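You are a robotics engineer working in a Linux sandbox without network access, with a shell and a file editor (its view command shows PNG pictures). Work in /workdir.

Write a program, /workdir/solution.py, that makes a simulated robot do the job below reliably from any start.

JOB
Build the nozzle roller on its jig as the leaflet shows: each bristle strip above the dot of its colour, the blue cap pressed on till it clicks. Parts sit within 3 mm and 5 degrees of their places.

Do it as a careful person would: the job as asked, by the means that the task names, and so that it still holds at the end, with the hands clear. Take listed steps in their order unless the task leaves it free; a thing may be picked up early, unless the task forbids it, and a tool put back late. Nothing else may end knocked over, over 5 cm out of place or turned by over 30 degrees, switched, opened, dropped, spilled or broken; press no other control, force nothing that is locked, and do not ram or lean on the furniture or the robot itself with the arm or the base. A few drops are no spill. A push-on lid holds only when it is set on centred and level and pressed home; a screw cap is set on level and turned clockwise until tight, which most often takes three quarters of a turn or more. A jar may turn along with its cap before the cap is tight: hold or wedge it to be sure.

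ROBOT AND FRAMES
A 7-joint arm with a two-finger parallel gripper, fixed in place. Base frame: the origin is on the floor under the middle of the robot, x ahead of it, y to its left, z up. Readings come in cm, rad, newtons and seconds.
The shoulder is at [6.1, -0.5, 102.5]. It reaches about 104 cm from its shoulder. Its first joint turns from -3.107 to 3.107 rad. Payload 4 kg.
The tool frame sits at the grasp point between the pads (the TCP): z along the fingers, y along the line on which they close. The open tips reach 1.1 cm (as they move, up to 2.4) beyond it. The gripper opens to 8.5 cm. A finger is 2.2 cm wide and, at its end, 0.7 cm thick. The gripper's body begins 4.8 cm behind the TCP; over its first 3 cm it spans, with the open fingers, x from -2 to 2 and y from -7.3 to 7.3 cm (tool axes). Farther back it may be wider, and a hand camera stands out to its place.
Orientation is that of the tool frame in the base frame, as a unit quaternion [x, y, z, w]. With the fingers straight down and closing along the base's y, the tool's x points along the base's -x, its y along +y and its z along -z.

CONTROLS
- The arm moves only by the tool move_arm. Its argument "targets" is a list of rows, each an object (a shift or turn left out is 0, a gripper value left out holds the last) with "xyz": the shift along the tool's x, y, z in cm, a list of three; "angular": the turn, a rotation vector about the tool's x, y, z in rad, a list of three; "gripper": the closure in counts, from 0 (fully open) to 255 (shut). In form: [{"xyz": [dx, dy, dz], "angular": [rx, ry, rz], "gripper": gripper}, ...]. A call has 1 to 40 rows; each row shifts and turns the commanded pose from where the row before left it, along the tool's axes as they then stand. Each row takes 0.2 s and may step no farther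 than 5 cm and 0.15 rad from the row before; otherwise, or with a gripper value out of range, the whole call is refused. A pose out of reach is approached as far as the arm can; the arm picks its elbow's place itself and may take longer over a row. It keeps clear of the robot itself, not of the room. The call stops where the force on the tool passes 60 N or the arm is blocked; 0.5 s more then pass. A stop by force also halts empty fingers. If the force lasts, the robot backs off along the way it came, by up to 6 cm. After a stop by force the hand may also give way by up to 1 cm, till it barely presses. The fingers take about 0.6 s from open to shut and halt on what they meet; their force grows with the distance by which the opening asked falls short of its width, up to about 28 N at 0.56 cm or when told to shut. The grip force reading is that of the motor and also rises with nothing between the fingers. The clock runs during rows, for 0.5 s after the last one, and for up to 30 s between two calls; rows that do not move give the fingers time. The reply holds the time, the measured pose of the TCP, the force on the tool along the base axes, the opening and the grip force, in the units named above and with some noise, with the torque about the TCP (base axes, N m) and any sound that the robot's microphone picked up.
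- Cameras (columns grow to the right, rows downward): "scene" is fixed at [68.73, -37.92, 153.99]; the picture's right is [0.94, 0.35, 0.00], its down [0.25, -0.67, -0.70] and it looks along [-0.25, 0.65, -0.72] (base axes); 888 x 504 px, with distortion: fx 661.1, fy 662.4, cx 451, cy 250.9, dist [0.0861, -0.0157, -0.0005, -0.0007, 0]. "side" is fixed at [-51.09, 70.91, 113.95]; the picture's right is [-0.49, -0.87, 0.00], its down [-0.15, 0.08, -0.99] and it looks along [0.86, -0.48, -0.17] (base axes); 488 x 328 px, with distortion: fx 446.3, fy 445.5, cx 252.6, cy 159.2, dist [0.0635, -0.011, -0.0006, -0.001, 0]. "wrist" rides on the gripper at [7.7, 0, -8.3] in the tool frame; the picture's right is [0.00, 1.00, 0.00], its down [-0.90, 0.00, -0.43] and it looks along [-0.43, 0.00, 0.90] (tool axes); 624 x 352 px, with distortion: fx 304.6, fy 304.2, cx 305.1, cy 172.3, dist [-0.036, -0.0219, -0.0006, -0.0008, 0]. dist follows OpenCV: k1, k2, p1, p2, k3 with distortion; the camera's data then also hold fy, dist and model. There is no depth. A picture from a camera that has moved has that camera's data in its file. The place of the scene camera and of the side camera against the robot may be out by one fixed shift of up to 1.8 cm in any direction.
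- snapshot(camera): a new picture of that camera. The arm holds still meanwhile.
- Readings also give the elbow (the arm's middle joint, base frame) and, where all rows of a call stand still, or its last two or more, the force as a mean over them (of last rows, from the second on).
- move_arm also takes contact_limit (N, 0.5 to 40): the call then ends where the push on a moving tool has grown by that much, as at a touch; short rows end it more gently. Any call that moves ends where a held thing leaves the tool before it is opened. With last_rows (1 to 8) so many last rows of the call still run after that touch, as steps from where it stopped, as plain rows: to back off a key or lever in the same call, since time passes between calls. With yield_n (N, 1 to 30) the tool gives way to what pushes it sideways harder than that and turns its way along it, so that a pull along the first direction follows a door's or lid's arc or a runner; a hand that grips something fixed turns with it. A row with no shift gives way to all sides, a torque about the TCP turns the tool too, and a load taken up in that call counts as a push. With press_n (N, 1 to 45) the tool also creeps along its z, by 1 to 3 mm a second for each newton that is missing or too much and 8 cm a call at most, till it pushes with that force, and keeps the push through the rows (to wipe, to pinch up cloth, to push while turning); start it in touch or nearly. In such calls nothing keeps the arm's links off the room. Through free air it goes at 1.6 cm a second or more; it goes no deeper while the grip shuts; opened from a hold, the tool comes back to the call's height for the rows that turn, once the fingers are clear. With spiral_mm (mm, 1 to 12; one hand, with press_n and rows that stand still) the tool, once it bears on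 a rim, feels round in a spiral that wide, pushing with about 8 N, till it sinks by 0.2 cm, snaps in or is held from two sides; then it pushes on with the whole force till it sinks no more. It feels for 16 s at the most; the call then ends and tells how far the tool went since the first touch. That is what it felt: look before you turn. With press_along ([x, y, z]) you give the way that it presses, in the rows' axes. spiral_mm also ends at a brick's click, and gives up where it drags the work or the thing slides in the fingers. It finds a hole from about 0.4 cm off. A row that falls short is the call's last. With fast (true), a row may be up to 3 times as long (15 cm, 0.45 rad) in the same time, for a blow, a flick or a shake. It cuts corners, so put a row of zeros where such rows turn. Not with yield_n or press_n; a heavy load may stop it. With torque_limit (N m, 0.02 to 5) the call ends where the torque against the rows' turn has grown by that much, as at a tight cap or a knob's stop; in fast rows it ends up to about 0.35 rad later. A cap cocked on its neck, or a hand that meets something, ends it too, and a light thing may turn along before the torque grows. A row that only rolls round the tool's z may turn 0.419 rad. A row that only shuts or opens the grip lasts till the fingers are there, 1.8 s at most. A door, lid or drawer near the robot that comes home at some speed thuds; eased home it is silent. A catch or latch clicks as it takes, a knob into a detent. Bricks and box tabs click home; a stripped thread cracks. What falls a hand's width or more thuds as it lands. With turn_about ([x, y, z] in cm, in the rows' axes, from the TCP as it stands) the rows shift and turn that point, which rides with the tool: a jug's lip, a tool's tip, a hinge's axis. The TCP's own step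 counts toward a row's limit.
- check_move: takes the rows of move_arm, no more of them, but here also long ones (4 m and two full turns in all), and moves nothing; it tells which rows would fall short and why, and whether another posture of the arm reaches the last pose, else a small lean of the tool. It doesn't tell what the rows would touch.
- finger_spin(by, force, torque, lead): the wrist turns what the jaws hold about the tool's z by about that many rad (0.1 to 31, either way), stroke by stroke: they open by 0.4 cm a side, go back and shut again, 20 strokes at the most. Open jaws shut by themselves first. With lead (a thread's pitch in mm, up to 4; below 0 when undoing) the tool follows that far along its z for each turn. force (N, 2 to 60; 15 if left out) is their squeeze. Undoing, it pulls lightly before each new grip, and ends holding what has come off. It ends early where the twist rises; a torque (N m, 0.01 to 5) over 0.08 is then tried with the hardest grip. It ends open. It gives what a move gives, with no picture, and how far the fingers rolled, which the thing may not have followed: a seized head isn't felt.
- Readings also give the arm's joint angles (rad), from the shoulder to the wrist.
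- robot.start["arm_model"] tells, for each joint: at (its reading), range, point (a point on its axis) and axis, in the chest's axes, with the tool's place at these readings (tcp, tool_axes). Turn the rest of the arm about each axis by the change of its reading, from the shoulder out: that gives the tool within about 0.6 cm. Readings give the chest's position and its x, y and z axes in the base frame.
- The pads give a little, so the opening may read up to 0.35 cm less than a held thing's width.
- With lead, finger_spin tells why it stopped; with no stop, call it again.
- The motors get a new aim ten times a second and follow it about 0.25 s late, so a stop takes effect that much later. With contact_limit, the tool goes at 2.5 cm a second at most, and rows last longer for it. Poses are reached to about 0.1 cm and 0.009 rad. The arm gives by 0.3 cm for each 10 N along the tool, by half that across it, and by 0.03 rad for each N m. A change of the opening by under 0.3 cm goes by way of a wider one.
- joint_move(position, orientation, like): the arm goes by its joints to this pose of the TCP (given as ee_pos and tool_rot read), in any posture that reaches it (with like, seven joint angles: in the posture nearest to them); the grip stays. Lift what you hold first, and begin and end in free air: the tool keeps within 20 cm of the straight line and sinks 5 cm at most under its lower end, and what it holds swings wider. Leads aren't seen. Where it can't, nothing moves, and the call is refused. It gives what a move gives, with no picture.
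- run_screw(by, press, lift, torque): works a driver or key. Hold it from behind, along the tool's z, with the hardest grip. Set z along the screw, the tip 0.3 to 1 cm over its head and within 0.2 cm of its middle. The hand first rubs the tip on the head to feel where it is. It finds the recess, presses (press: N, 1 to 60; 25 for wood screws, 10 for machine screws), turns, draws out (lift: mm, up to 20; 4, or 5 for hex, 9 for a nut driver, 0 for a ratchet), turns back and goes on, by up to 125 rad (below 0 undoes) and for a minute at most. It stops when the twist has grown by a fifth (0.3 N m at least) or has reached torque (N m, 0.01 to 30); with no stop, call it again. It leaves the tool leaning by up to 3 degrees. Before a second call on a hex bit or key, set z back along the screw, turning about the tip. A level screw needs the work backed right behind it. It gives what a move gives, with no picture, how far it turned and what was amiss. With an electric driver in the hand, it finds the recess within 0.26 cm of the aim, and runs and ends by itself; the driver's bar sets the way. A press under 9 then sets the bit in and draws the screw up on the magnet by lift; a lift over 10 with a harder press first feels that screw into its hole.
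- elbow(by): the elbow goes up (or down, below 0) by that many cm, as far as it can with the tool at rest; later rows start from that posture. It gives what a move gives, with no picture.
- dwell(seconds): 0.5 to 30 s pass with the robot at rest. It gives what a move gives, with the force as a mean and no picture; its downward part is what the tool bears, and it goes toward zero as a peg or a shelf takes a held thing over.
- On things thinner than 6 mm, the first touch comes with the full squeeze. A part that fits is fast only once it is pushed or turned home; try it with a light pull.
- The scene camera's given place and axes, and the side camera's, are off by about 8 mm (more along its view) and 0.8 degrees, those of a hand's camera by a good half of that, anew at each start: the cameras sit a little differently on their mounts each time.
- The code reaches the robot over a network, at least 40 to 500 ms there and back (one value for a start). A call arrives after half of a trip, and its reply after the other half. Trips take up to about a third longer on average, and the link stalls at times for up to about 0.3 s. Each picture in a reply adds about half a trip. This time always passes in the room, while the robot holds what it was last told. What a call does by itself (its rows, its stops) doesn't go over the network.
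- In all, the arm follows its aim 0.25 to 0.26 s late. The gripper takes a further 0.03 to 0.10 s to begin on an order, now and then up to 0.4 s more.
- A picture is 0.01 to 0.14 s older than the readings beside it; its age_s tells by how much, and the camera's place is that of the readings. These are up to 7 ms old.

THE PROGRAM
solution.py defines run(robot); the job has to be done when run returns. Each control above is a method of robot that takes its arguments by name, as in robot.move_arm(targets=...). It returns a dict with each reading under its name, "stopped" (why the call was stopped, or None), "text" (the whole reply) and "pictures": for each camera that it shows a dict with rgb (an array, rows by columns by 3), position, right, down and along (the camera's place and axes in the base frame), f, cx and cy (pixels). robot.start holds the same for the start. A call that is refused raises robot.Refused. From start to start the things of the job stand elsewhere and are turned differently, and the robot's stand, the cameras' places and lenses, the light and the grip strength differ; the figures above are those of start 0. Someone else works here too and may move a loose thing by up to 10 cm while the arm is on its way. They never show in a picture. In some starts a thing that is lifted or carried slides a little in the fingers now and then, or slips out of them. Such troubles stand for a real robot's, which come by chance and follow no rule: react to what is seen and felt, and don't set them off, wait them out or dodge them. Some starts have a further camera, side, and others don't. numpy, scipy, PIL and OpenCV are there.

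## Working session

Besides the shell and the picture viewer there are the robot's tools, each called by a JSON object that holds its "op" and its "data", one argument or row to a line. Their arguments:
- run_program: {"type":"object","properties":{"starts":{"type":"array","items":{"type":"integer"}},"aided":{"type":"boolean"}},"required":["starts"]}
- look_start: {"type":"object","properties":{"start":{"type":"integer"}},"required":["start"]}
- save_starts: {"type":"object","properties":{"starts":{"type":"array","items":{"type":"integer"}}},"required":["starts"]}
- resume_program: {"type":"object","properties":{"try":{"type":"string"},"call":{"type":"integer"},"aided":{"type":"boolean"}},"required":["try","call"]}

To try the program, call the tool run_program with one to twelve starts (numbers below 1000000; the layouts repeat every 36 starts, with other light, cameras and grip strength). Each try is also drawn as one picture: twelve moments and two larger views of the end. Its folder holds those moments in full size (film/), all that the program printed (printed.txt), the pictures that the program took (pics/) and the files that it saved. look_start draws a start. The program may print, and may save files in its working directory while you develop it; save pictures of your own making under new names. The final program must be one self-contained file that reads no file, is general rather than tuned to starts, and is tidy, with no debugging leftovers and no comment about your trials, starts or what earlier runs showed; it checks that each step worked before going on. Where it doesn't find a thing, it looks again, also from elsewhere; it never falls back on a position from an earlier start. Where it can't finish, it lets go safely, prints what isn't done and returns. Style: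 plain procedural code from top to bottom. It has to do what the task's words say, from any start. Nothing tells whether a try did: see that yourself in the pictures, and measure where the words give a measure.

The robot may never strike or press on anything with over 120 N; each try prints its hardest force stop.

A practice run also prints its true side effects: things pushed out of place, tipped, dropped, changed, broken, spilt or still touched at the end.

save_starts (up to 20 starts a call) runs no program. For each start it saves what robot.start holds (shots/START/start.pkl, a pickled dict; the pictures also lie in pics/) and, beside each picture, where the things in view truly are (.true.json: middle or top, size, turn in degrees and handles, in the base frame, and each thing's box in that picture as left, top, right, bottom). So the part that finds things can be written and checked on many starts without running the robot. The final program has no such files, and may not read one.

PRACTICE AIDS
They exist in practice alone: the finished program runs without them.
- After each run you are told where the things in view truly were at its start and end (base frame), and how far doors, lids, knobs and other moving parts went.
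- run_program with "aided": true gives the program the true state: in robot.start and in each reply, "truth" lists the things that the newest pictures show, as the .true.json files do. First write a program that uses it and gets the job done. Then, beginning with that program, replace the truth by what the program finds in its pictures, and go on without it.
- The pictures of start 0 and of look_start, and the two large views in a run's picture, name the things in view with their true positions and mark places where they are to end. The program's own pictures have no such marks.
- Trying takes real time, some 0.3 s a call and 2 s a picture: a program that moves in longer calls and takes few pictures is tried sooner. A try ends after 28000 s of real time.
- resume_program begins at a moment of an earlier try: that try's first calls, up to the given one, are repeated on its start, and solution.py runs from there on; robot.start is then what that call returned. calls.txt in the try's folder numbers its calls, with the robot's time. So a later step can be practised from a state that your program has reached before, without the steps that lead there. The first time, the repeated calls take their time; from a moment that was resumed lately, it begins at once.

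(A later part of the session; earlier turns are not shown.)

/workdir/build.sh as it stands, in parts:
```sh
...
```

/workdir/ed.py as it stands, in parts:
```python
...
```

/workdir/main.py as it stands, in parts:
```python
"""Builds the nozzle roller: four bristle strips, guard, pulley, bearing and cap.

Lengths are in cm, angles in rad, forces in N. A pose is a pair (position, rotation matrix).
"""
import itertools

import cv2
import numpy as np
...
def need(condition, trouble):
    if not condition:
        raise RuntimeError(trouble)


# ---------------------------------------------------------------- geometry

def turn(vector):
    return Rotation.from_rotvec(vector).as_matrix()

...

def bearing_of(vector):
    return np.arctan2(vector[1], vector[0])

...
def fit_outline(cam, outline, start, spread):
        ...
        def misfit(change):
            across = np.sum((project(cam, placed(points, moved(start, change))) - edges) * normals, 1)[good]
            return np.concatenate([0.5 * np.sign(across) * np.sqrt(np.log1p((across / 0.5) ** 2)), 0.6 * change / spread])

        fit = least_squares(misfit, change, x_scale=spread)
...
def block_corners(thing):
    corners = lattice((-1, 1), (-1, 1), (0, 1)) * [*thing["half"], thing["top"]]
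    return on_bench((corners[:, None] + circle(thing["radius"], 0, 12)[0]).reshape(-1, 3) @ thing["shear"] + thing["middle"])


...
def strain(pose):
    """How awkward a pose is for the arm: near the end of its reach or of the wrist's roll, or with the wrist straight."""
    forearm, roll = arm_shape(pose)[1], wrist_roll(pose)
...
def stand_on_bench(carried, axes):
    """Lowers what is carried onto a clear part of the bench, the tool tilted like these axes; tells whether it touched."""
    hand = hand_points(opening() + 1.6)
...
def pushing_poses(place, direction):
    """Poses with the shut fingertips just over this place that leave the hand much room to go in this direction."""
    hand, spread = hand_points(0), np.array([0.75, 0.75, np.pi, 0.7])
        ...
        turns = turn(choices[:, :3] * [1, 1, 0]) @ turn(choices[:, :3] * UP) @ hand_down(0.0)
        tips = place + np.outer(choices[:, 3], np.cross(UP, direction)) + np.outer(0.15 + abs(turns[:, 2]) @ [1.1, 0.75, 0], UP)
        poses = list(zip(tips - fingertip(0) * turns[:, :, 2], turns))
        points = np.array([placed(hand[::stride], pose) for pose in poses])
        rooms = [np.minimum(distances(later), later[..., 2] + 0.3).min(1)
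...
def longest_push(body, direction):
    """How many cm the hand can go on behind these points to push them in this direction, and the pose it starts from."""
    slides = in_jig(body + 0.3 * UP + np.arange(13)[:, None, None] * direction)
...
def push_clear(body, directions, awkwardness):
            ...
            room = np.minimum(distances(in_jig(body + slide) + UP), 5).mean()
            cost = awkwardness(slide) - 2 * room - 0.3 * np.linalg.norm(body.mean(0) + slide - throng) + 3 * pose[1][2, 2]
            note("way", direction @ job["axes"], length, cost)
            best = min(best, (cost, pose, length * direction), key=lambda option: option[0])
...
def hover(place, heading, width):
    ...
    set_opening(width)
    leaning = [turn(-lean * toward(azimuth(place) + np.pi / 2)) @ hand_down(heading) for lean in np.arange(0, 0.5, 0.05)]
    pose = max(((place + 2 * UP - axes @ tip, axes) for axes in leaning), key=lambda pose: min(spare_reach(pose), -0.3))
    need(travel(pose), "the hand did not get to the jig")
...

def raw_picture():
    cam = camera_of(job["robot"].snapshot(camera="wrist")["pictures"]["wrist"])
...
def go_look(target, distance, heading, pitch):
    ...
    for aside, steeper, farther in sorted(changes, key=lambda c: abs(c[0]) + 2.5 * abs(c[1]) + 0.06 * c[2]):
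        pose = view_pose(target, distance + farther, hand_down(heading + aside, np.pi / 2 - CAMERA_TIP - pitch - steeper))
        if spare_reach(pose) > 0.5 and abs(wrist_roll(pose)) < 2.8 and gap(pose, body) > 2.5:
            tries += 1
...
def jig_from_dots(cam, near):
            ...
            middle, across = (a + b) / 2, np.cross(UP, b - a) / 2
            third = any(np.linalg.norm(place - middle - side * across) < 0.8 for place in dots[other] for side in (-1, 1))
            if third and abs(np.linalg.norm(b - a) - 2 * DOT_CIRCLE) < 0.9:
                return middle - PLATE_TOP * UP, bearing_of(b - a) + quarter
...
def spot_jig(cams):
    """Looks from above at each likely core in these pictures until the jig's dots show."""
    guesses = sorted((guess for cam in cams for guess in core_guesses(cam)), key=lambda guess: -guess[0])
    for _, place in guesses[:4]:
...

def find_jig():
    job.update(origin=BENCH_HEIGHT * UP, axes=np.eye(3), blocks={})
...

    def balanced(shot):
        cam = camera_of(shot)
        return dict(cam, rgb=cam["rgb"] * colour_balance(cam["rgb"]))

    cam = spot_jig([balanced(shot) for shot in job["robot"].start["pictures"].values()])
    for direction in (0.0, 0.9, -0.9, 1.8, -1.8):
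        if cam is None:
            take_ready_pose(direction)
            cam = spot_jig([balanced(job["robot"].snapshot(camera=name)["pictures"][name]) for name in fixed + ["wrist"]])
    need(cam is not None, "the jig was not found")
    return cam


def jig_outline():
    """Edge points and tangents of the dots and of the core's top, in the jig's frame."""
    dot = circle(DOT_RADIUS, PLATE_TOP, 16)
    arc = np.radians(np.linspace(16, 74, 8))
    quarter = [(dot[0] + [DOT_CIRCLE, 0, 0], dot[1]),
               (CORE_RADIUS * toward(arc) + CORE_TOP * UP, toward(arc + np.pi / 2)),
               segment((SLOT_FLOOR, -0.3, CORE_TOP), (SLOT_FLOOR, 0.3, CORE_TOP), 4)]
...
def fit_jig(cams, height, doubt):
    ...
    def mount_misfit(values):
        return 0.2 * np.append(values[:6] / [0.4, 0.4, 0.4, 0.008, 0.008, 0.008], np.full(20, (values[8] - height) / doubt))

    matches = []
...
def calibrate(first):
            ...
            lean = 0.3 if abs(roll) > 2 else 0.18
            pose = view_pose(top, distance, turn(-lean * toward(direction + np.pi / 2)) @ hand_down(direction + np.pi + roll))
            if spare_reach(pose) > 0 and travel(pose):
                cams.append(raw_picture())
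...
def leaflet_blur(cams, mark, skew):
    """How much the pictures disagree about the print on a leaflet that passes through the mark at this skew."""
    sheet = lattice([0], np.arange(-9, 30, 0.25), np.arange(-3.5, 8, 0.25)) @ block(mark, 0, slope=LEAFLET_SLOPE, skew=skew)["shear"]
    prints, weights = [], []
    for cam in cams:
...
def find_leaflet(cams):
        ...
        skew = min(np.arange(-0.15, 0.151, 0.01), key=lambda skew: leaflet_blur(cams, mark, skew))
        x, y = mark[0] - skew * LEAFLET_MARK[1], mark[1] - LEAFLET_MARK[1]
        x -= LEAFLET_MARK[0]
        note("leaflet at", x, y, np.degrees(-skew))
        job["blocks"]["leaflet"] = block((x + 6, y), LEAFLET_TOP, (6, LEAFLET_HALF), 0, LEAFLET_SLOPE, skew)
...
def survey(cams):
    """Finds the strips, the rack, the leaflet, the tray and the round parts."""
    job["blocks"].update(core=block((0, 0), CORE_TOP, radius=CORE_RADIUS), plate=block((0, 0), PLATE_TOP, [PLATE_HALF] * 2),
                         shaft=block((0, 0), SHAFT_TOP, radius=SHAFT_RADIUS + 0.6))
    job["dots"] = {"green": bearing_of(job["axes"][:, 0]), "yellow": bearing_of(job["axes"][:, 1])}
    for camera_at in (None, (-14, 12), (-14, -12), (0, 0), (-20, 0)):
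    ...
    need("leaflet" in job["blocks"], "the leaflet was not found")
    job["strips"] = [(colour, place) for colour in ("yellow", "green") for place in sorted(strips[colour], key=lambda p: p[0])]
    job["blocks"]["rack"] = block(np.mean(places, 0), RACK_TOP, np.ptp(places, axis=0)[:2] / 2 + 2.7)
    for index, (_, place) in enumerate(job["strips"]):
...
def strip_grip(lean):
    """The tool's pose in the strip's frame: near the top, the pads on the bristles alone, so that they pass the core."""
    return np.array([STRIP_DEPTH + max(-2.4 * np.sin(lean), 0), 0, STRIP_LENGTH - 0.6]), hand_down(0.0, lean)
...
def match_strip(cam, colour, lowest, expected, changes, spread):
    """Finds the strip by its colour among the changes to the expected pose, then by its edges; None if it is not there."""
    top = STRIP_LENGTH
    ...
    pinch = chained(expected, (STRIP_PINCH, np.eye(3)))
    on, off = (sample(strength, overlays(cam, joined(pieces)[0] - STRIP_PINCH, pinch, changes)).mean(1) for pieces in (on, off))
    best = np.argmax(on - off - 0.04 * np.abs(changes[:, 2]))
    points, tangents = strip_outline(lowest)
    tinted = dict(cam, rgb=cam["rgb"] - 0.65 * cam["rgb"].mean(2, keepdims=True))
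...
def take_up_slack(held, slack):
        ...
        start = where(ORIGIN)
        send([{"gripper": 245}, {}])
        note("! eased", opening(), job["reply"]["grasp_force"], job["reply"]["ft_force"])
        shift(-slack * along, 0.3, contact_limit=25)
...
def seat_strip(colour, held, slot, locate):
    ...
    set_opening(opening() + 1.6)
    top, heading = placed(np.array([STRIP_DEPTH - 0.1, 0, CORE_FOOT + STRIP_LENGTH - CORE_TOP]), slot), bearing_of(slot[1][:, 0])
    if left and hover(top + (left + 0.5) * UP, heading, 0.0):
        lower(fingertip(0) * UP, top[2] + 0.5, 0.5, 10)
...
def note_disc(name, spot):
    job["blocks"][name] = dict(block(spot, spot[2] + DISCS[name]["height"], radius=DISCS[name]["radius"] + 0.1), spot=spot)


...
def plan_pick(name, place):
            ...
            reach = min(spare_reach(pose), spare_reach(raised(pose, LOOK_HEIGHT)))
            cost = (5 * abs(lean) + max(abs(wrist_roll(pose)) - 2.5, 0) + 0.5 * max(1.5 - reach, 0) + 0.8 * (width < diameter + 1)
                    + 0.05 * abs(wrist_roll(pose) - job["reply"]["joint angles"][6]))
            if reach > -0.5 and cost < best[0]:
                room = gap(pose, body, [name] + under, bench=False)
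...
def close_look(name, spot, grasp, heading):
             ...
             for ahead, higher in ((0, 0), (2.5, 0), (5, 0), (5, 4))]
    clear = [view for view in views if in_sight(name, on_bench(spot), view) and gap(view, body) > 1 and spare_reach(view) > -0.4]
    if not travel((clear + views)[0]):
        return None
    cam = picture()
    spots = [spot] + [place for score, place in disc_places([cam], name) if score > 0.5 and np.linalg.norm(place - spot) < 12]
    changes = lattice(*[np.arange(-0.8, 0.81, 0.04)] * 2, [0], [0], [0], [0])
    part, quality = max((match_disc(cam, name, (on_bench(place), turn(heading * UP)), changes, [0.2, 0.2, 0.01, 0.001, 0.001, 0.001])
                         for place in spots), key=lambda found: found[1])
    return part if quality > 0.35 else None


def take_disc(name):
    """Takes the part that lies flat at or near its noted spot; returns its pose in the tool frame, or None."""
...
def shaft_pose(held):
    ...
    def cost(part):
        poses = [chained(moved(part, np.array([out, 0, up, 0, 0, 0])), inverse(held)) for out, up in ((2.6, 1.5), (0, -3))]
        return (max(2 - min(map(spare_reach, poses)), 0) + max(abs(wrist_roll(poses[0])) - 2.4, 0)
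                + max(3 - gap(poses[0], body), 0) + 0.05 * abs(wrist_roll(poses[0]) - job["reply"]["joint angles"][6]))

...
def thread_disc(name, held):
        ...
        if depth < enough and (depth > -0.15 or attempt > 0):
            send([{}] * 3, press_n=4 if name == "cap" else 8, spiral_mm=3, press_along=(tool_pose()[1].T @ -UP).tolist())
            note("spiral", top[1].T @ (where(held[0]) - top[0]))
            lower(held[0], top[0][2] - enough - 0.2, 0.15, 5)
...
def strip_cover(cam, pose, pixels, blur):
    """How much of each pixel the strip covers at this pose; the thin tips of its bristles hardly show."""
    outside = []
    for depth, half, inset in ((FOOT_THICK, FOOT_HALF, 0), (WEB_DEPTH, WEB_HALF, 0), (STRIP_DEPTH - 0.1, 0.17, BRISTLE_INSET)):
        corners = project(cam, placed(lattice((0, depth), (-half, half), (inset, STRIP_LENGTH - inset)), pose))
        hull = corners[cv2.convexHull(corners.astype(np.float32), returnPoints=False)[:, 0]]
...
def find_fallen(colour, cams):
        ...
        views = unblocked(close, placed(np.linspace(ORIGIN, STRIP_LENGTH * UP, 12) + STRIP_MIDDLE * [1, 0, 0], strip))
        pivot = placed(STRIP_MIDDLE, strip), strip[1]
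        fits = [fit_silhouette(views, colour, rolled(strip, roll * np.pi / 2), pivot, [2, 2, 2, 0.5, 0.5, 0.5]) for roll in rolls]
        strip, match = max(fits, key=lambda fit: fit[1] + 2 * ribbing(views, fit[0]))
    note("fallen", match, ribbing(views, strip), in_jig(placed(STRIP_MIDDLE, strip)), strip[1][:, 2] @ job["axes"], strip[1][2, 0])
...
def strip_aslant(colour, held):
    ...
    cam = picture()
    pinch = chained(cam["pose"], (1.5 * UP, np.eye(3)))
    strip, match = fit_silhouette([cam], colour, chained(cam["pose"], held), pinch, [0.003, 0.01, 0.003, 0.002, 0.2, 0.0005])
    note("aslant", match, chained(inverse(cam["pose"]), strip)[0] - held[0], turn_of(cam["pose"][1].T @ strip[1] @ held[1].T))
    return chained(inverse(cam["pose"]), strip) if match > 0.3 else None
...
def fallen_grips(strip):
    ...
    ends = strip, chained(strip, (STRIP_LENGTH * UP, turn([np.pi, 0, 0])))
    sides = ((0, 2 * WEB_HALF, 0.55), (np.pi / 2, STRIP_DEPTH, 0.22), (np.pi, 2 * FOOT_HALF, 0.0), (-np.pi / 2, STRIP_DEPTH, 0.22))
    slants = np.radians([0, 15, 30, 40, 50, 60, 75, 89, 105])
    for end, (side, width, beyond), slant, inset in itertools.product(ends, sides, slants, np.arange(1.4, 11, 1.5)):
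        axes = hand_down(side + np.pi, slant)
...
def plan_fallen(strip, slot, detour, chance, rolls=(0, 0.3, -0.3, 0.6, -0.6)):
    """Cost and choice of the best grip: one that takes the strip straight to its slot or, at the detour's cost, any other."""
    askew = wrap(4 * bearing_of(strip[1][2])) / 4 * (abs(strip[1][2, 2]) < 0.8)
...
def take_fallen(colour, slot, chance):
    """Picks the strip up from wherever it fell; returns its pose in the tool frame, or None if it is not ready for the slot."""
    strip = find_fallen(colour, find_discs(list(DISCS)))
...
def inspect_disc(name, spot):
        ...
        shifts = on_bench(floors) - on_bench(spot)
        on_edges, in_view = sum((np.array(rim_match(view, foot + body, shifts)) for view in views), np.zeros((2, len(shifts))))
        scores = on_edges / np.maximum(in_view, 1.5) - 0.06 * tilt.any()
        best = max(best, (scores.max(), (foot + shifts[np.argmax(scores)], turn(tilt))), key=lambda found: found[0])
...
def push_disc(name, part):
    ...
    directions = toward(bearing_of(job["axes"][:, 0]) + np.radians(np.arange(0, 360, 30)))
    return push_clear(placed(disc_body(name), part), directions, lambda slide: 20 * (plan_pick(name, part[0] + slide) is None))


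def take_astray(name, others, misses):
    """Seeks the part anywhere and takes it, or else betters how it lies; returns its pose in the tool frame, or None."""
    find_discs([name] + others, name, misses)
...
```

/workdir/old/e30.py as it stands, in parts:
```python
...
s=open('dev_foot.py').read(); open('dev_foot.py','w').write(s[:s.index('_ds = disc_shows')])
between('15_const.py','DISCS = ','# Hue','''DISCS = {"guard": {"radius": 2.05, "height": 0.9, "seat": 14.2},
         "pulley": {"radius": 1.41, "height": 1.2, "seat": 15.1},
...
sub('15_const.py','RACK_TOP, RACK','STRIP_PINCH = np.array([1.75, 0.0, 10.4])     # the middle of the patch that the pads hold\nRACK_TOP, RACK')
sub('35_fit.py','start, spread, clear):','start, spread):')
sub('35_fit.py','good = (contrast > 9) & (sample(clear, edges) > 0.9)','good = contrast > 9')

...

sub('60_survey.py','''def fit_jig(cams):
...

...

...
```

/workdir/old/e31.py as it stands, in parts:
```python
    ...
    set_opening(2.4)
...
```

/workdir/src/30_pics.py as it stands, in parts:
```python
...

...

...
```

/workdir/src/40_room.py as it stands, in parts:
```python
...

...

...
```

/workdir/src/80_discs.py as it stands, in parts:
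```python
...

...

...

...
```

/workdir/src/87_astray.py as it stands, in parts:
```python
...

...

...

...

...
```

```bash
cd /workdir && cat > p.py <<'EOF'
import re, glob
from ed import sub, between
sub('10_head.py', '''"""Builds the nozzle roller: four bristle strips, guard, pulley, bearing and cap.

Lengths''', '''"""Builds the nozzle roller: four bristle strips, guard, pulley, bearing and cap.

The fixed cameras lead the hand to the jig; everything else is measured with the wrist camera and by touch.
Each part is looked at again in the fingers before it goes on, and felt for once it should be seated.
A part that is not felt there is sought on the bench and taken again.

Lengths''')
sub('20_geom.py', '''def bearing_of(vector):''', '''def all_round(degrees):
    """The angles of a full turn in steps of so many degrees."""
    return np.radians(np.arange(0, 360, degrees))


def bearing_of(vector):''')
sub('15_const.py', '''        raise RuntimeError(trouble)
''', '''        raise RuntimeError(trouble)


def rating(option):
    """Options are tuples that begin with their cost or score."""
    return option[0]
''')
for f in glob.glob('/workdir/src/[3-9]*.py'):
    s = open(f).read()
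    s = re.sub(r'np\.radians\(np\.arange\(0, 360, (\d+)\)\)', r'all_round(\1)', s)
    s = re.sub(r'key=lambda (\w+): \1\[0\](?=[,)])', lambda m: m.group(0) if m.group(1) == 'p' else 'key=rating', s)
    s = s.replace('key=lambda guess: -guess[0])', 'key=rating, reverse=True)')
    open(f, 'w').write(s)

sub('35_fit.py', '''            return np.concatenate([0.5 * np.sign(across) * np.sqrt(np.log1p((across / 0.5) ** 2)), 0.6 * change / spread])
''', '''            return np.append(0.5 * np.sign(across) * np.sqrt(np.log1p((across / 0.5) ** 2)), 0.6 * change / spread)
''')
sub('40_room.py', '''    return on_bench((corners[:, None] + circle(thing["radius"], 0, 12)[0]).reshape(-1, 3) @ thing["shear"] + thing["middle"])
''', '''    rounded = (corners[:, None] + circle(thing["radius"], 0, 12)[0]).reshape(-1, 3)
    return on_bench(rounded @ thing["shear"] + thing["middle"])
''')
sub('40_room.py', '''"""How awkward a pose is for the arm: near the end of its reach or of the wrist's roll, or with the wrist straight."""''',
    '''"""How awkward a pose is: near the end of the arm's reach or of the wrist's roll, or with the wrist straight."""''')
sub('50_move.py', '''"""Lowers what is carried onto a clear part of the bench, the tool tilted like these axes; tells whether it touched."""''',
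    '''"""Lowers what is carried onto clear bench, the tool tilted like these axes; tells whether it touched down."""''')
sub('50_move.py', '''    options = sorted(options, key=rating)[:200]
    cost, goal = min(((cost + crowding(goal, hand), goal) for cost, goal in options), key=rating, default=(np.inf, None))
''', '''    options = [(cost + crowding(goal, hand), goal) for cost, goal in sorted(options, key=rating)[:200]]
    cost, goal = min(options, key=rating, default=(np.inf, None))
''')
sub('50_move.py', '''        tips = place + np.outer(choices[:, 3], np.cross(UP, direction)) + np.outer(0.15 + abs(turns[:, 2]) @ [1.1, 0.75, 0], UP)
        poses = list(zip(tips - fingertip(0) * turns[:, :, 2], turns))
''', '''        lowest = np.einsum("nij,nj->ni", turns, -np.clip(turns[:, 2] / 0.15, -1, 1) * [1.1, 0.75, 0])
        tips = place + 0.15 * UP + np.outer(choices[:, 3], np.cross(UP, direction)) - lowest
        poses = list(zip(tips - fingertip(0) * turns[:, :, 2], turns))
''')
sub('50_move.py', '''"""Poses with the shut fingertips just over this place that leave the hand much room to go in this direction."""''',
    '''"""Poses with the lowest point of the shut fingertips just over this place and much room in this direction."""''')
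sub('50_move.py', '''"""How many cm the hand can go on behind these points to push them in this direction, and the pose it starts from."""''',
    '''"""How many cm the hand can go on behind these points to push them this way, and the pose it starts from."""''')
sub('50_move.py', '''            cost = awkwardness(slide) - 2 * room - 0.3 * np.linalg.norm(body.mean(0) + slide - throng) + 3 * pose[1][2, 2]
''', '''            away = np.linalg.norm(body.mean(0) + slide - throng)
            cost = awkwardness(slide) - 2 * room - 0.3 * away + 3 * pose[1][2, 2]
''')
sub('50_move.py', '''    leaning = [turn(-lean * toward(azimuth(place) + np.pi / 2)) @ hand_down(heading) for lean in np.arange(0, 0.5, 0.05)]
''', '''    leaning = turn(-np.outer(np.arange(0, 0.5, 0.05), toward(azimuth(place) + np.pi / 2))) @ hand_down(heading)
''')
sub('50_move.py', '''        pose = view_pose(target, distance + farther, hand_down(heading + aside, np.pi / 2 - CAMERA_TIP - pitch - steeper))
''', '''        axes = hand_down(heading + aside, np.pi / 2 - CAMERA_TIP - pitch - steeper)
        pose = view_pose(target, distance + farther, axes)
''')
sub('50_move.py', '''def raw_picture():''', '''# ---------------------------------------------------------------- looking

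def raw_picture():''')
sub('60_survey.py', '''            third = any(np.linalg.norm(place - middle - side * across) < 0.8 for place in dots[other] for side in (-1, 1))
''', '''            third = any(np.linalg.norm(dot - middle - side * across) < 0.8 for dot in dots[other] for side in (-1, 1))
''')
between('60_survey.py', 'def find_jig():', 'def jig_outline', '''def balanced(shot):
    cam = camera_of(shot)
    return dict(cam, rgb=cam["rgb"] * colour_balance(cam["rgb"]))


def find_jig():
    """Returns a wrist picture that shows the jig; looks all round if the first pictures do not lead to it."""
    job.update(origin=BENCH_HEIGHT * UP, axes=np.eye(3), blocks={})
    shots = job["robot"].start["pictures"]
    cam = spot_jig([balanced(shot) for shot in shots.values()])
    for direction in (0.0, 0.9, -0.9, 1.8, -1.8):
        if cam is None:
            take_ready_pose(direction)
            cam = spot_jig([balanced(job["robot"].snapshot(camera=name)["pictures"][name]) for name in shots])
    need(cam is not None, "the jig was not found")
    return cam


''')
sub('60_survey.py', '''        return 0.2 * np.append(values[:6] / [0.4, 0.4, 0.4, 0.008, 0.008, 0.008], np.full(20, (values[8] - height) / doubt))
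''', '''        return 0.2 * np.append(values[:6] / np.repeat([0.4, 0.008], 3), np.full(20, (values[8] - height) / doubt))
''')
sub('60_survey.py', '''            pose = view_pose(top, distance, turn(-lean * toward(direction + np.pi / 2)) @ hand_down(direction + np.pi + roll))
''', '''            axes = turn(-lean * toward(direction + np.pi / 2)) @ hand_down(direction + np.pi + roll)
            pose = view_pose(top, distance, axes)
''')
sub('60_survey.py', '''    sheet = lattice([0], np.arange(-9, 30, 0.25), np.arange(-3.5, 8, 0.25)) @ block(mark, 0, slope=LEAFLET_SLOPE, skew=skew)["shear"]
''', '''    shear = block(mark, 0, slope=LEAFLET_SLOPE, skew=skew)["shear"]
    sheet = lattice([0], np.arange(-9, 30, 0.25), np.arange(-3.5, 8, 0.25)) @ shear
''')
sub('60_survey.py', '''    job["blocks"].update(core=block((0, 0), CORE_TOP, radius=CORE_RADIUS), plate=block((0, 0), PLATE_TOP, [PLATE_HALF] * 2),
''', '''    job["blocks"].update(core=block((0, 0), CORE_TOP, radius=CORE_RADIUS),
                         plate=block((0, 0), PLATE_TOP, [PLATE_HALF] * 2),
''')
sub('60_survey.py', '''    job["strips"] = [(colour, place) for colour in ("yellow", "green") for place in sorted(strips[colour], key=lambda p: p[0])]
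''', '''    job["strips"] = [(colour, place) for colour in ("yellow", "green") for place in sorted(strips[colour], key=tuple)]
''')
sub('60_survey.py', '''"""Finds the strips, the rack, the leaflet, the tray and the round parts."""''', '''"""Finds the strips, the rack, the leaflet, the tray and the bench's edges."""''')
sub('60_survey.py', '''        x, y = mark[0] - skew * LEAFLET_MARK[1], mark[1] - LEAFLET_MARK[1]
        x -= LEAFLET_MARK[0]
''', '''        x, y = mark[0] - skew * LEAFLET_MARK[1] - LEAFLET_MARK[0], mark[1] - LEAFLET_MARK[1]
''')
sub('70_strips.py', '''"""The tool's pose in the strip's frame: near the top, the pads on the bristles alone, so that they pass the core."""''',
    '''"""The tool's pose in the strip's frame: near the top, the pads on the bristles alone so as to pass the core."""''')
sub('70_strips.py', '''"""Finds the strip by its colour among the changes to the expected pose, then by its edges; None if it is not there."""''',
    '''"""Finds the strip by its colour among the changes to the expected pose, then by its edges; None if it is gone."""''')
sub('70_strips.py', '''    on, off = (sample(strength, overlays(cam, joined(pieces)[0] - STRIP_PINCH, pinch, changes)).mean(1) for pieces in (on, off))
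''', '''    on, off = (sample(strength, overlays(cam, joined(pieces)[0] - STRIP_PINCH, pinch, changes)).mean(1)
               for pieces in (on, off))
''')
sub('70_strips.py', '''    top, heading = placed(np.array([STRIP_DEPTH - 0.1, 0, CORE_FOOT + STRIP_LENGTH - CORE_TOP]), slot), bearing_of(slot[1][:, 0])
''', '''    top = placed(np.array([STRIP_DEPTH - 0.1, 0, CORE_FOOT + STRIP_LENGTH - CORE_TOP]), slot)
    heading = bearing_of(slot[1][:, 0])
''')
sub('70_strips.py', '''        send([{"gripper": 245}, {}])
''', '''        send([{"gripper": 245}, {}])        # a pinch light enough to slide
''')
sub('80_discs.py', '''    job["blocks"][name] = dict(block(spot, spot[2] + DISCS[name]["height"], radius=DISCS[name]["radius"] + 0.1), spot=spot)
''', '''    top = spot[2] + DISCS[name]["height"]
    job["blocks"][name] = dict(block(spot, top, radius=DISCS[name]["radius"] + 0.1), spot=spot)
''')
sub('80_discs.py', '''            cost = (5 * abs(lean) + max(abs(wrist_roll(pose)) - 2.5, 0) + 0.5 * max(1.5 - reach, 0) + 0.8 * (width < diameter + 1)
                    + 0.05 * abs(wrist_roll(pose) - job["reply"]["joint angles"][6]))
''', '''            cost = (5 * abs(lean) + max(abs(wrist_roll(pose)) - 2.5, 0) + 0.5 * max(1.5 - reach, 0)
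                    + 0.8 * (width < diameter + 1) + 0.05 * abs(wrist_roll(pose) - job["reply"]["joint angles"][6]))
''')
between('80_discs.py', '    clear = [view for view in views if in_sight', '    return part if quality', '''    clear = [view for view in views
             if in_sight(name, on_bench(spot), view) and gap(view, body) > 1 and spare_reach(view) > -0.4]
    if not travel((clear + views)[0]):
        return None
    cam = picture()
    spots = [spot] + [place for score, place in disc_places([cam], name)
                      if score > 0.5 and np.linalg.norm(place - spot) < 12]
    changes = lattice(*[np.arange(-0.8, 0.81, 0.04)] * 2, [0], [0], [0], [0])
    spread = [0.2, 0.2, 0.01, 0.001, 0.001, 0.001]
    part, quality = max((match_disc(cam, name, (on_bench(place), turn(heading * UP)), changes, spread)
                         for place in spots), key=lambda found: found[1])
''')
sub('80_discs.py', '''        poses = [chained(moved(part, np.array([out, 0, up, 0, 0, 0])), inverse(held)) for out, up in ((2.6, 1.5), (0, -3))]
''', '''        poses = [chained(moved(part, np.array([out, 0, up, 0, 0, 0])), inverse(held))
                 for out, up in ((2.6, 1.5), (0, -3))]
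''')
sub('80_discs.py', '''            send([{}] * 3, press_n=4 if name == "cap" else 8, spiral_mm=3, press_along=(tool_pose()[1].T @ -UP).tolist())
''', '''            down = (tool_pose()[1].T @ -UP).tolist()
            send([{}] * 3, press_n=4 if name == "cap" else 8, spiral_mm=3, press_along=down)
''')
sub('85_fallen.py', '''    outside = []
    for depth, half, inset in ((FOOT_THICK, FOOT_HALF, 0), (WEB_DEPTH, WEB_HALF, 0), (STRIP_DEPTH - 0.1, 0.17, BRISTLE_INSET)):
''', '''    foot, web, bristles = (FOOT_THICK, FOOT_HALF, 0), (WEB_DEPTH, WEB_HALF, 0), (STRIP_DEPTH - 0.1, 0.17, BRISTLE_INSET)
    outside = []
    for depth, half, inset in (foot, web, bristles):
''')
sub('85_fallen.py', '''        pivot = placed(STRIP_MIDDLE, strip), strip[1]
        fits = [fit_silhouette(views, colour, rolled(strip, roll * np.pi / 2), pivot, [2, 2, 2, 0.5, 0.5, 0.5]) for roll in rolls]
''', '''        pivot, spread = (placed(STRIP_MIDDLE, strip), strip[1]), [2, 2, 2, 0.5, 0.5, 0.5]
        fits = [fit_silhouette(views, colour, rolled(strip, roll * np.pi / 2), pivot, spread) for roll in rolls]
''')
sub('85_fallen.py', '''    pinch = chained(cam["pose"], (1.5 * UP, np.eye(3)))
    strip, match = fit_silhouette([cam], colour, chained(cam["pose"], held), pinch, [0.003, 0.01, 0.003, 0.002, 0.2, 0.0005])
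''', '''    pinch, spread = chained(cam["pose"], (1.5 * UP, np.eye(3))), [0.003, 0.01, 0.003, 0.002, 0.2, 0.0005]
    strip, match = fit_silhouette([cam], colour, chained(cam["pose"], held), pinch, spread)
''')
sub('85_fallen.py', '''    sides = ((0, 2 * WEB_HALF, 0.55), (np.pi / 2, STRIP_DEPTH, 0.22), (np.pi, 2 * FOOT_HALF, 0.0), (-np.pi / 2, STRIP_DEPTH, 0.22))
''', '''    sides = ((0, 2 * WEB_HALF, 0.55), (np.pi / 2, STRIP_DEPTH, 0.22),
             (np.pi, 2 * FOOT_HALF, 0.0), (-np.pi / 2, STRIP_DEPTH, 0.22))
''')
sub('85_fallen.py', '''"""Cost and choice of the best grip: one that takes the strip straight to its slot or, at the detour's cost, any other."""''',
    '''"""Cost and choice of the best grip; one that cannot take the strip straight to its slot costs the detour."""''')
sub('85_fallen.py', '''"""Picks the strip up from wherever it fell; returns its pose in the tool frame, or None if it is not ready for the slot."""''',
    '''"""Picks the strip up from wherever it fell; returns its pose in the tool frame, or None if it cannot go in yet."""''')
sub('87_astray.py', '''        on_edges, in_view = sum((np.array(rim_match(view, foot + body, shifts)) for view in views), np.zeros((2, len(shifts))))
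''', '''        matches = (np.array(rim_match(view, foot + body, shifts)) for view in views)
        on_edges, in_view = sum(matches, np.zeros((2, len(shifts))))
''')
sub('87_astray.py', '''    return push_clear(placed(disc_body(name), part), directions, lambda slide: 20 * (plan_pick(name, part[0] + slide) is None))
''', '''    return push_clear(placed(disc_body(name), part), directions,
                      lambda slide: 20 * (plan_pick(name, part[0] + slide) is None))
''')
sub('87_astray.py', '''"""Seeks the part anywhere and takes it, or else betters how it lies; returns its pose in the tool frame, or None."""''',
    '''"""Seeks the part anywhere and takes it, or else betters how it lies; returns its pose in the tool frame or None."""''')
EOF
python3 p.py && ./build.sh final && awk 'length > 120 {print FNR": "length": "$0}' solution.py; grep -n 'note(\|note_' solution.py | head; wc solution.py; diff <(cat old/src_037/*.py) main.py | grep -c '^>' ; grep -n 'key=lambda' solution.py | cut -c1-150
```

```text
1284:def note_disc(name, spot):
1306:            note_disc(name, spot)
1406:        note_disc(name, spot)
1829:        note_disc(name, in_jig(part[0]))
 1908 11664 92357 solution.py
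103
691:    pose = max(((place + 2 * UP - axes @ tip, axes) for axes in leaning), key=lambda pose: min(spare_reach(pose), -0.3))
731:    for aside, steeper, farther in sorted(changes, key=lambda c: abs(c[0]) + 2.5 * abs(c[1]) + 0.06 * c[2]):
748:    for _, middle, _ in sorted(patches, key=lambda patch: -patch[2])[:12]:
984:        skew = min(np.arange(-0.15, 0.151, 0.01), key=lambda skew: leaflet_blur(cams, mark, skew))
1081:    return strip_grip(max(np.radians(np.arange(-12, 16, 3)), key=lambda lean: -2 * abs(lean) + min(
1388:                         for place in spots), key=lambda found: found[1])
1520:    body = max(bodies, key=lambda body: len(body) * min(np.linalg.norm(np.ptp(body, axis=0)), 10) ** 2, default=[])
1617:        strip, match = max(fits, key=lambda fit: fit[1] + 2 * ribbing(views, fit[0]))
```

```bash
cd /workdir && cat > lint.py <<'EOF'
import ast, builtins, collections
src = open('/workdir/solution.py').read(); tree = ast.parse(src)
loads = collections.Counter(n.id for n in ast.walk(tree) if isinstance(n, ast.Name) and isinstance(n.ctx, ast.Load))
top = collections.Counter()
for n in tree.body:
    if isinstance(n, ast.FunctionDef): top[n.name] += 1
    elif isinstance(n, ast.Assign):
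        for t in ast.walk(n):
            if isinstance(t, ast.Name) and isinstance(t.ctx, ast.Store): top[t.id] += 1
    elif isinstance(n, (ast.Import, ast.ImportFrom)):
        for a in n.names: top[a.asname or a.name] += 1
print('unused top:', [k for k in top if not loads[k] and k != 'run'], 'dups:', [k for k, v in top.items() if v > 1])
for f in tree.body:
    if isinstance(f, ast.FunctionDef):
        st = {n.id for n in ast.walk(f) if isinstance(n, ast.Name) and isinstance(n.ctx, ast.Store)}
        st |= {n.arg for n in ast.walk(f) if isinstance(n, ast.arg)} | {n.name for n in ast.walk(f) if isinstance(n, (ast.FunctionDef, ast.ExceptHandler)) and n is not f and n.name}
        ld = {n.id for n in ast.walk(f) if isinstance(n, ast.Name) and isinstance(n.ctx, ast.Load)}
        if st - ld - {'_'}: print(f.name, 'unused', st - ld - {'_'})
        und = ld - st - set(top) - set(dir(builtins))
        if und: print(f.name, 'UNDEFINED', und)
        if st & set(top): print(f.name, 'shadows', st & set(top))
EOF
python3 lint.py; ./build.sh; python3 u50.py 2>&1 | grep -v way | cut -c1-150
```

```text
unused top: [] dups: []
camera_of shadows {'picture'}
fingertip shadows {'opening'}
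finger_pieces shadows {'opening'}
hand_points shadows {'opening'}
ring_score shadows {'lower'}
close_look shadows {'grasp'}
rim_match shadows {'run'}
inspect_disc shadows {'lower'}
036_start154 (9.5, 5.2, 0.3) (-0.08, 1) inf 2.8
Traceback (most recent call last):
  File "/workdir/u50.py", line 14, in <module>
    go('036_start154',[((9.5,5.2,0.3),(-0.08,1)),((9.3,2,0.3),(-0.08,1)),((9,-2,0.3),(-0.08,1))])
    ~~^^^^^^^^^^^^^^^^^^^^^^^^^^^^^^^^^^^^^^^^^^^^^^^^^^^^^^^^^^^^^^^^^^^^^^^^^^^^^^^^^^^^^^^^^^^
  File "/workdir/u50.py", line 13, in go
    M.push_clear(M.placed(M.strip_body(),strip),M.toward(M.bearing_of(strip[1][:, 2]) + np.radians([-12, 0, 12, 90, 168, 180, 192, 270])),lambda slide
    ~~~~~~~~~~~~^^^^^^^^^^^^^^^^^^^^^^^^^^^^^^^^^^^^^^^^^^^^^^^^^^^^^^^^^^^^^^^^^^^^^^^^^^^^^^^^^^^^^^^^^^^^^^^^^^^^^^^^^^^^^^^^^^^^^^^^^^^^^^^^^^^^^^
  File "/workdir/main.py", line 655, in push_clear
    shoved = np.linalg.norm(job["blocks"]["leaflet"]["middle"] - job["leaflet's place"])
                                                                 ~~~^^^^^^^^^^^^^^^^^^^
KeyError: "leaflet's place"
```

```bash
cd /workdir && cat > p.py <<'EOF'
import re
from ed import sub, between
def within(p, a, b, old, new):
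    p='/workdir/src/'+p; s=open(p).read(); i=s.index(a); j=s.index(b,i)
    open(p,'w').write(s[:i]+re.sub(r'(?<![\w"])'+old+r'(?![\w("])', new, s[i:j])+s[j:])
within('30_pics.py', 'def camera_of', 'def remounted', 'picture', 'shot')
within('40_room.py', 'def fingertip', 'def distances', 'opening', 'width')
within('80_discs.py', 'def ring_score', 'def disc_places', 'lower', 'below')
within('80_discs.py', 'def ring_score', 'def disc_places', 'upper', 'above')
sub('80_discs.py', 'def close_look(name, spot, grasp, heading):', 'def close_look(name, spot, goal, heading):')
sub('80_discs.py', 'raised((grasp[0] + ahead * toward(heading), grasp[1])', 'raised((goal[0] + ahead * toward(heading), goal[1])')
within('87_astray.py', 'def rim_match', 'def hollowness', 'run', 'way')
within('87_astray.py', 'def inspect_disc', 'def turn_disc', 'lower', 'under')
within('87_astray.py', 'def inspect_disc', 'def turn_disc', 'upper', 'over')
EOF
python3 p.py; ./build.sh final; python3 lint.py;  awk 'length > 120 {print FNR": "length": "$0}' solution.py; ./build.sh
python3 - <<'EOF'
s=open('/workdir/u50.py').read()
s=s.replace("M.job['bench']=","M.job[\"leaflet's place\"]=job['blocks']['leaflet']['middle']; M.job['bench']=")
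s=s[:s.index("go('036_start154'")]+"go('037_start19',[((8.9,-3.04,0.25),(0.09,-1)),((8.8,2.1,0.3),(0.14,-1))])\ngo('036_start147',[((8.4,3.7,0.3),(-0.02,1)),((8.4,0,0.3),(-0.05,1))])\n"
open('/workdir/u50.py','w').write(s)
EOF
python3 u50.py 2>&1 | cut -c1-150
```

```text
unused top: [] dups: []
037_start19 (8.9, -3.04, 0.25) (0.09, -1) inf 3.0
   way [-0.12, -0.99, 0.0] 5 8.07
   way [0.12, 0.99, 0.0] 6 9.96
   way [-0.09, 1.0, 0.0] 9 9.84
   way [-0.29, 0.96, 0.0] 4 10.18
   ! push 8.07 [8.72, 4.33, 2.81] [-0.6, -4.96, 0.0] [0.12, -0.25, -0.96]
   t 22.3
037_start19 (8.8, 2.1, 0.3) (0.14, -1) inf 2.6
   way [-0.07, -1.0, 0.0] 6 8.82
   way [0.07, 1.0, 0.0] 5 9.62
   way [-0.14, 0.99, 0.0] 5 10.08
   way [-0.34, 0.94, 0.0] 4 10.19
   ! push 8.82 [8.36, 9.62, 2.65] [-0.42, -5.99, 0.0] [0.14, -0.07, -0.99]
   t 21.3
036_start147 (8.4, 3.7, 0.3) (-0.02, 1) inf 2.5
   way [0.19, 0.98, 0.0] 3 10.87
   way [-0.02, 1.0, 0.0] 4 11.1
   way [-0.23, 0.97, 0.0] 4 10.89
   way [0.23, -0.97, 0.0] 3 9.51
   ! push 9.51 [7.66, 11.8, 2.7] [0.68, -2.92, 0.0] [0.09, 0.18, -0.98]
   t 24.2
036_start147 (8.4, 0, 0.3) (-0.05, 1) inf 2.5
   way [0.16, 0.99, 0.0] 6 11.02
   way [-0.05, 1.0, 0.0] 6 10.71
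   way [-0.26, 0.97, 0.0] 6 11.2
   way [-0.16, -0.99, 0.0] 4 8.23
   way [0.05, -1.0, 0.0] 3 8.4
   way [0.26, -0.97, 0.0] 4 8.37
   ! push 8.23 [8.22, 7.9, 2.67] [-0.64, -3.95, 0.0] [0.08, -0.25, -0.97]
   t 32.2
```

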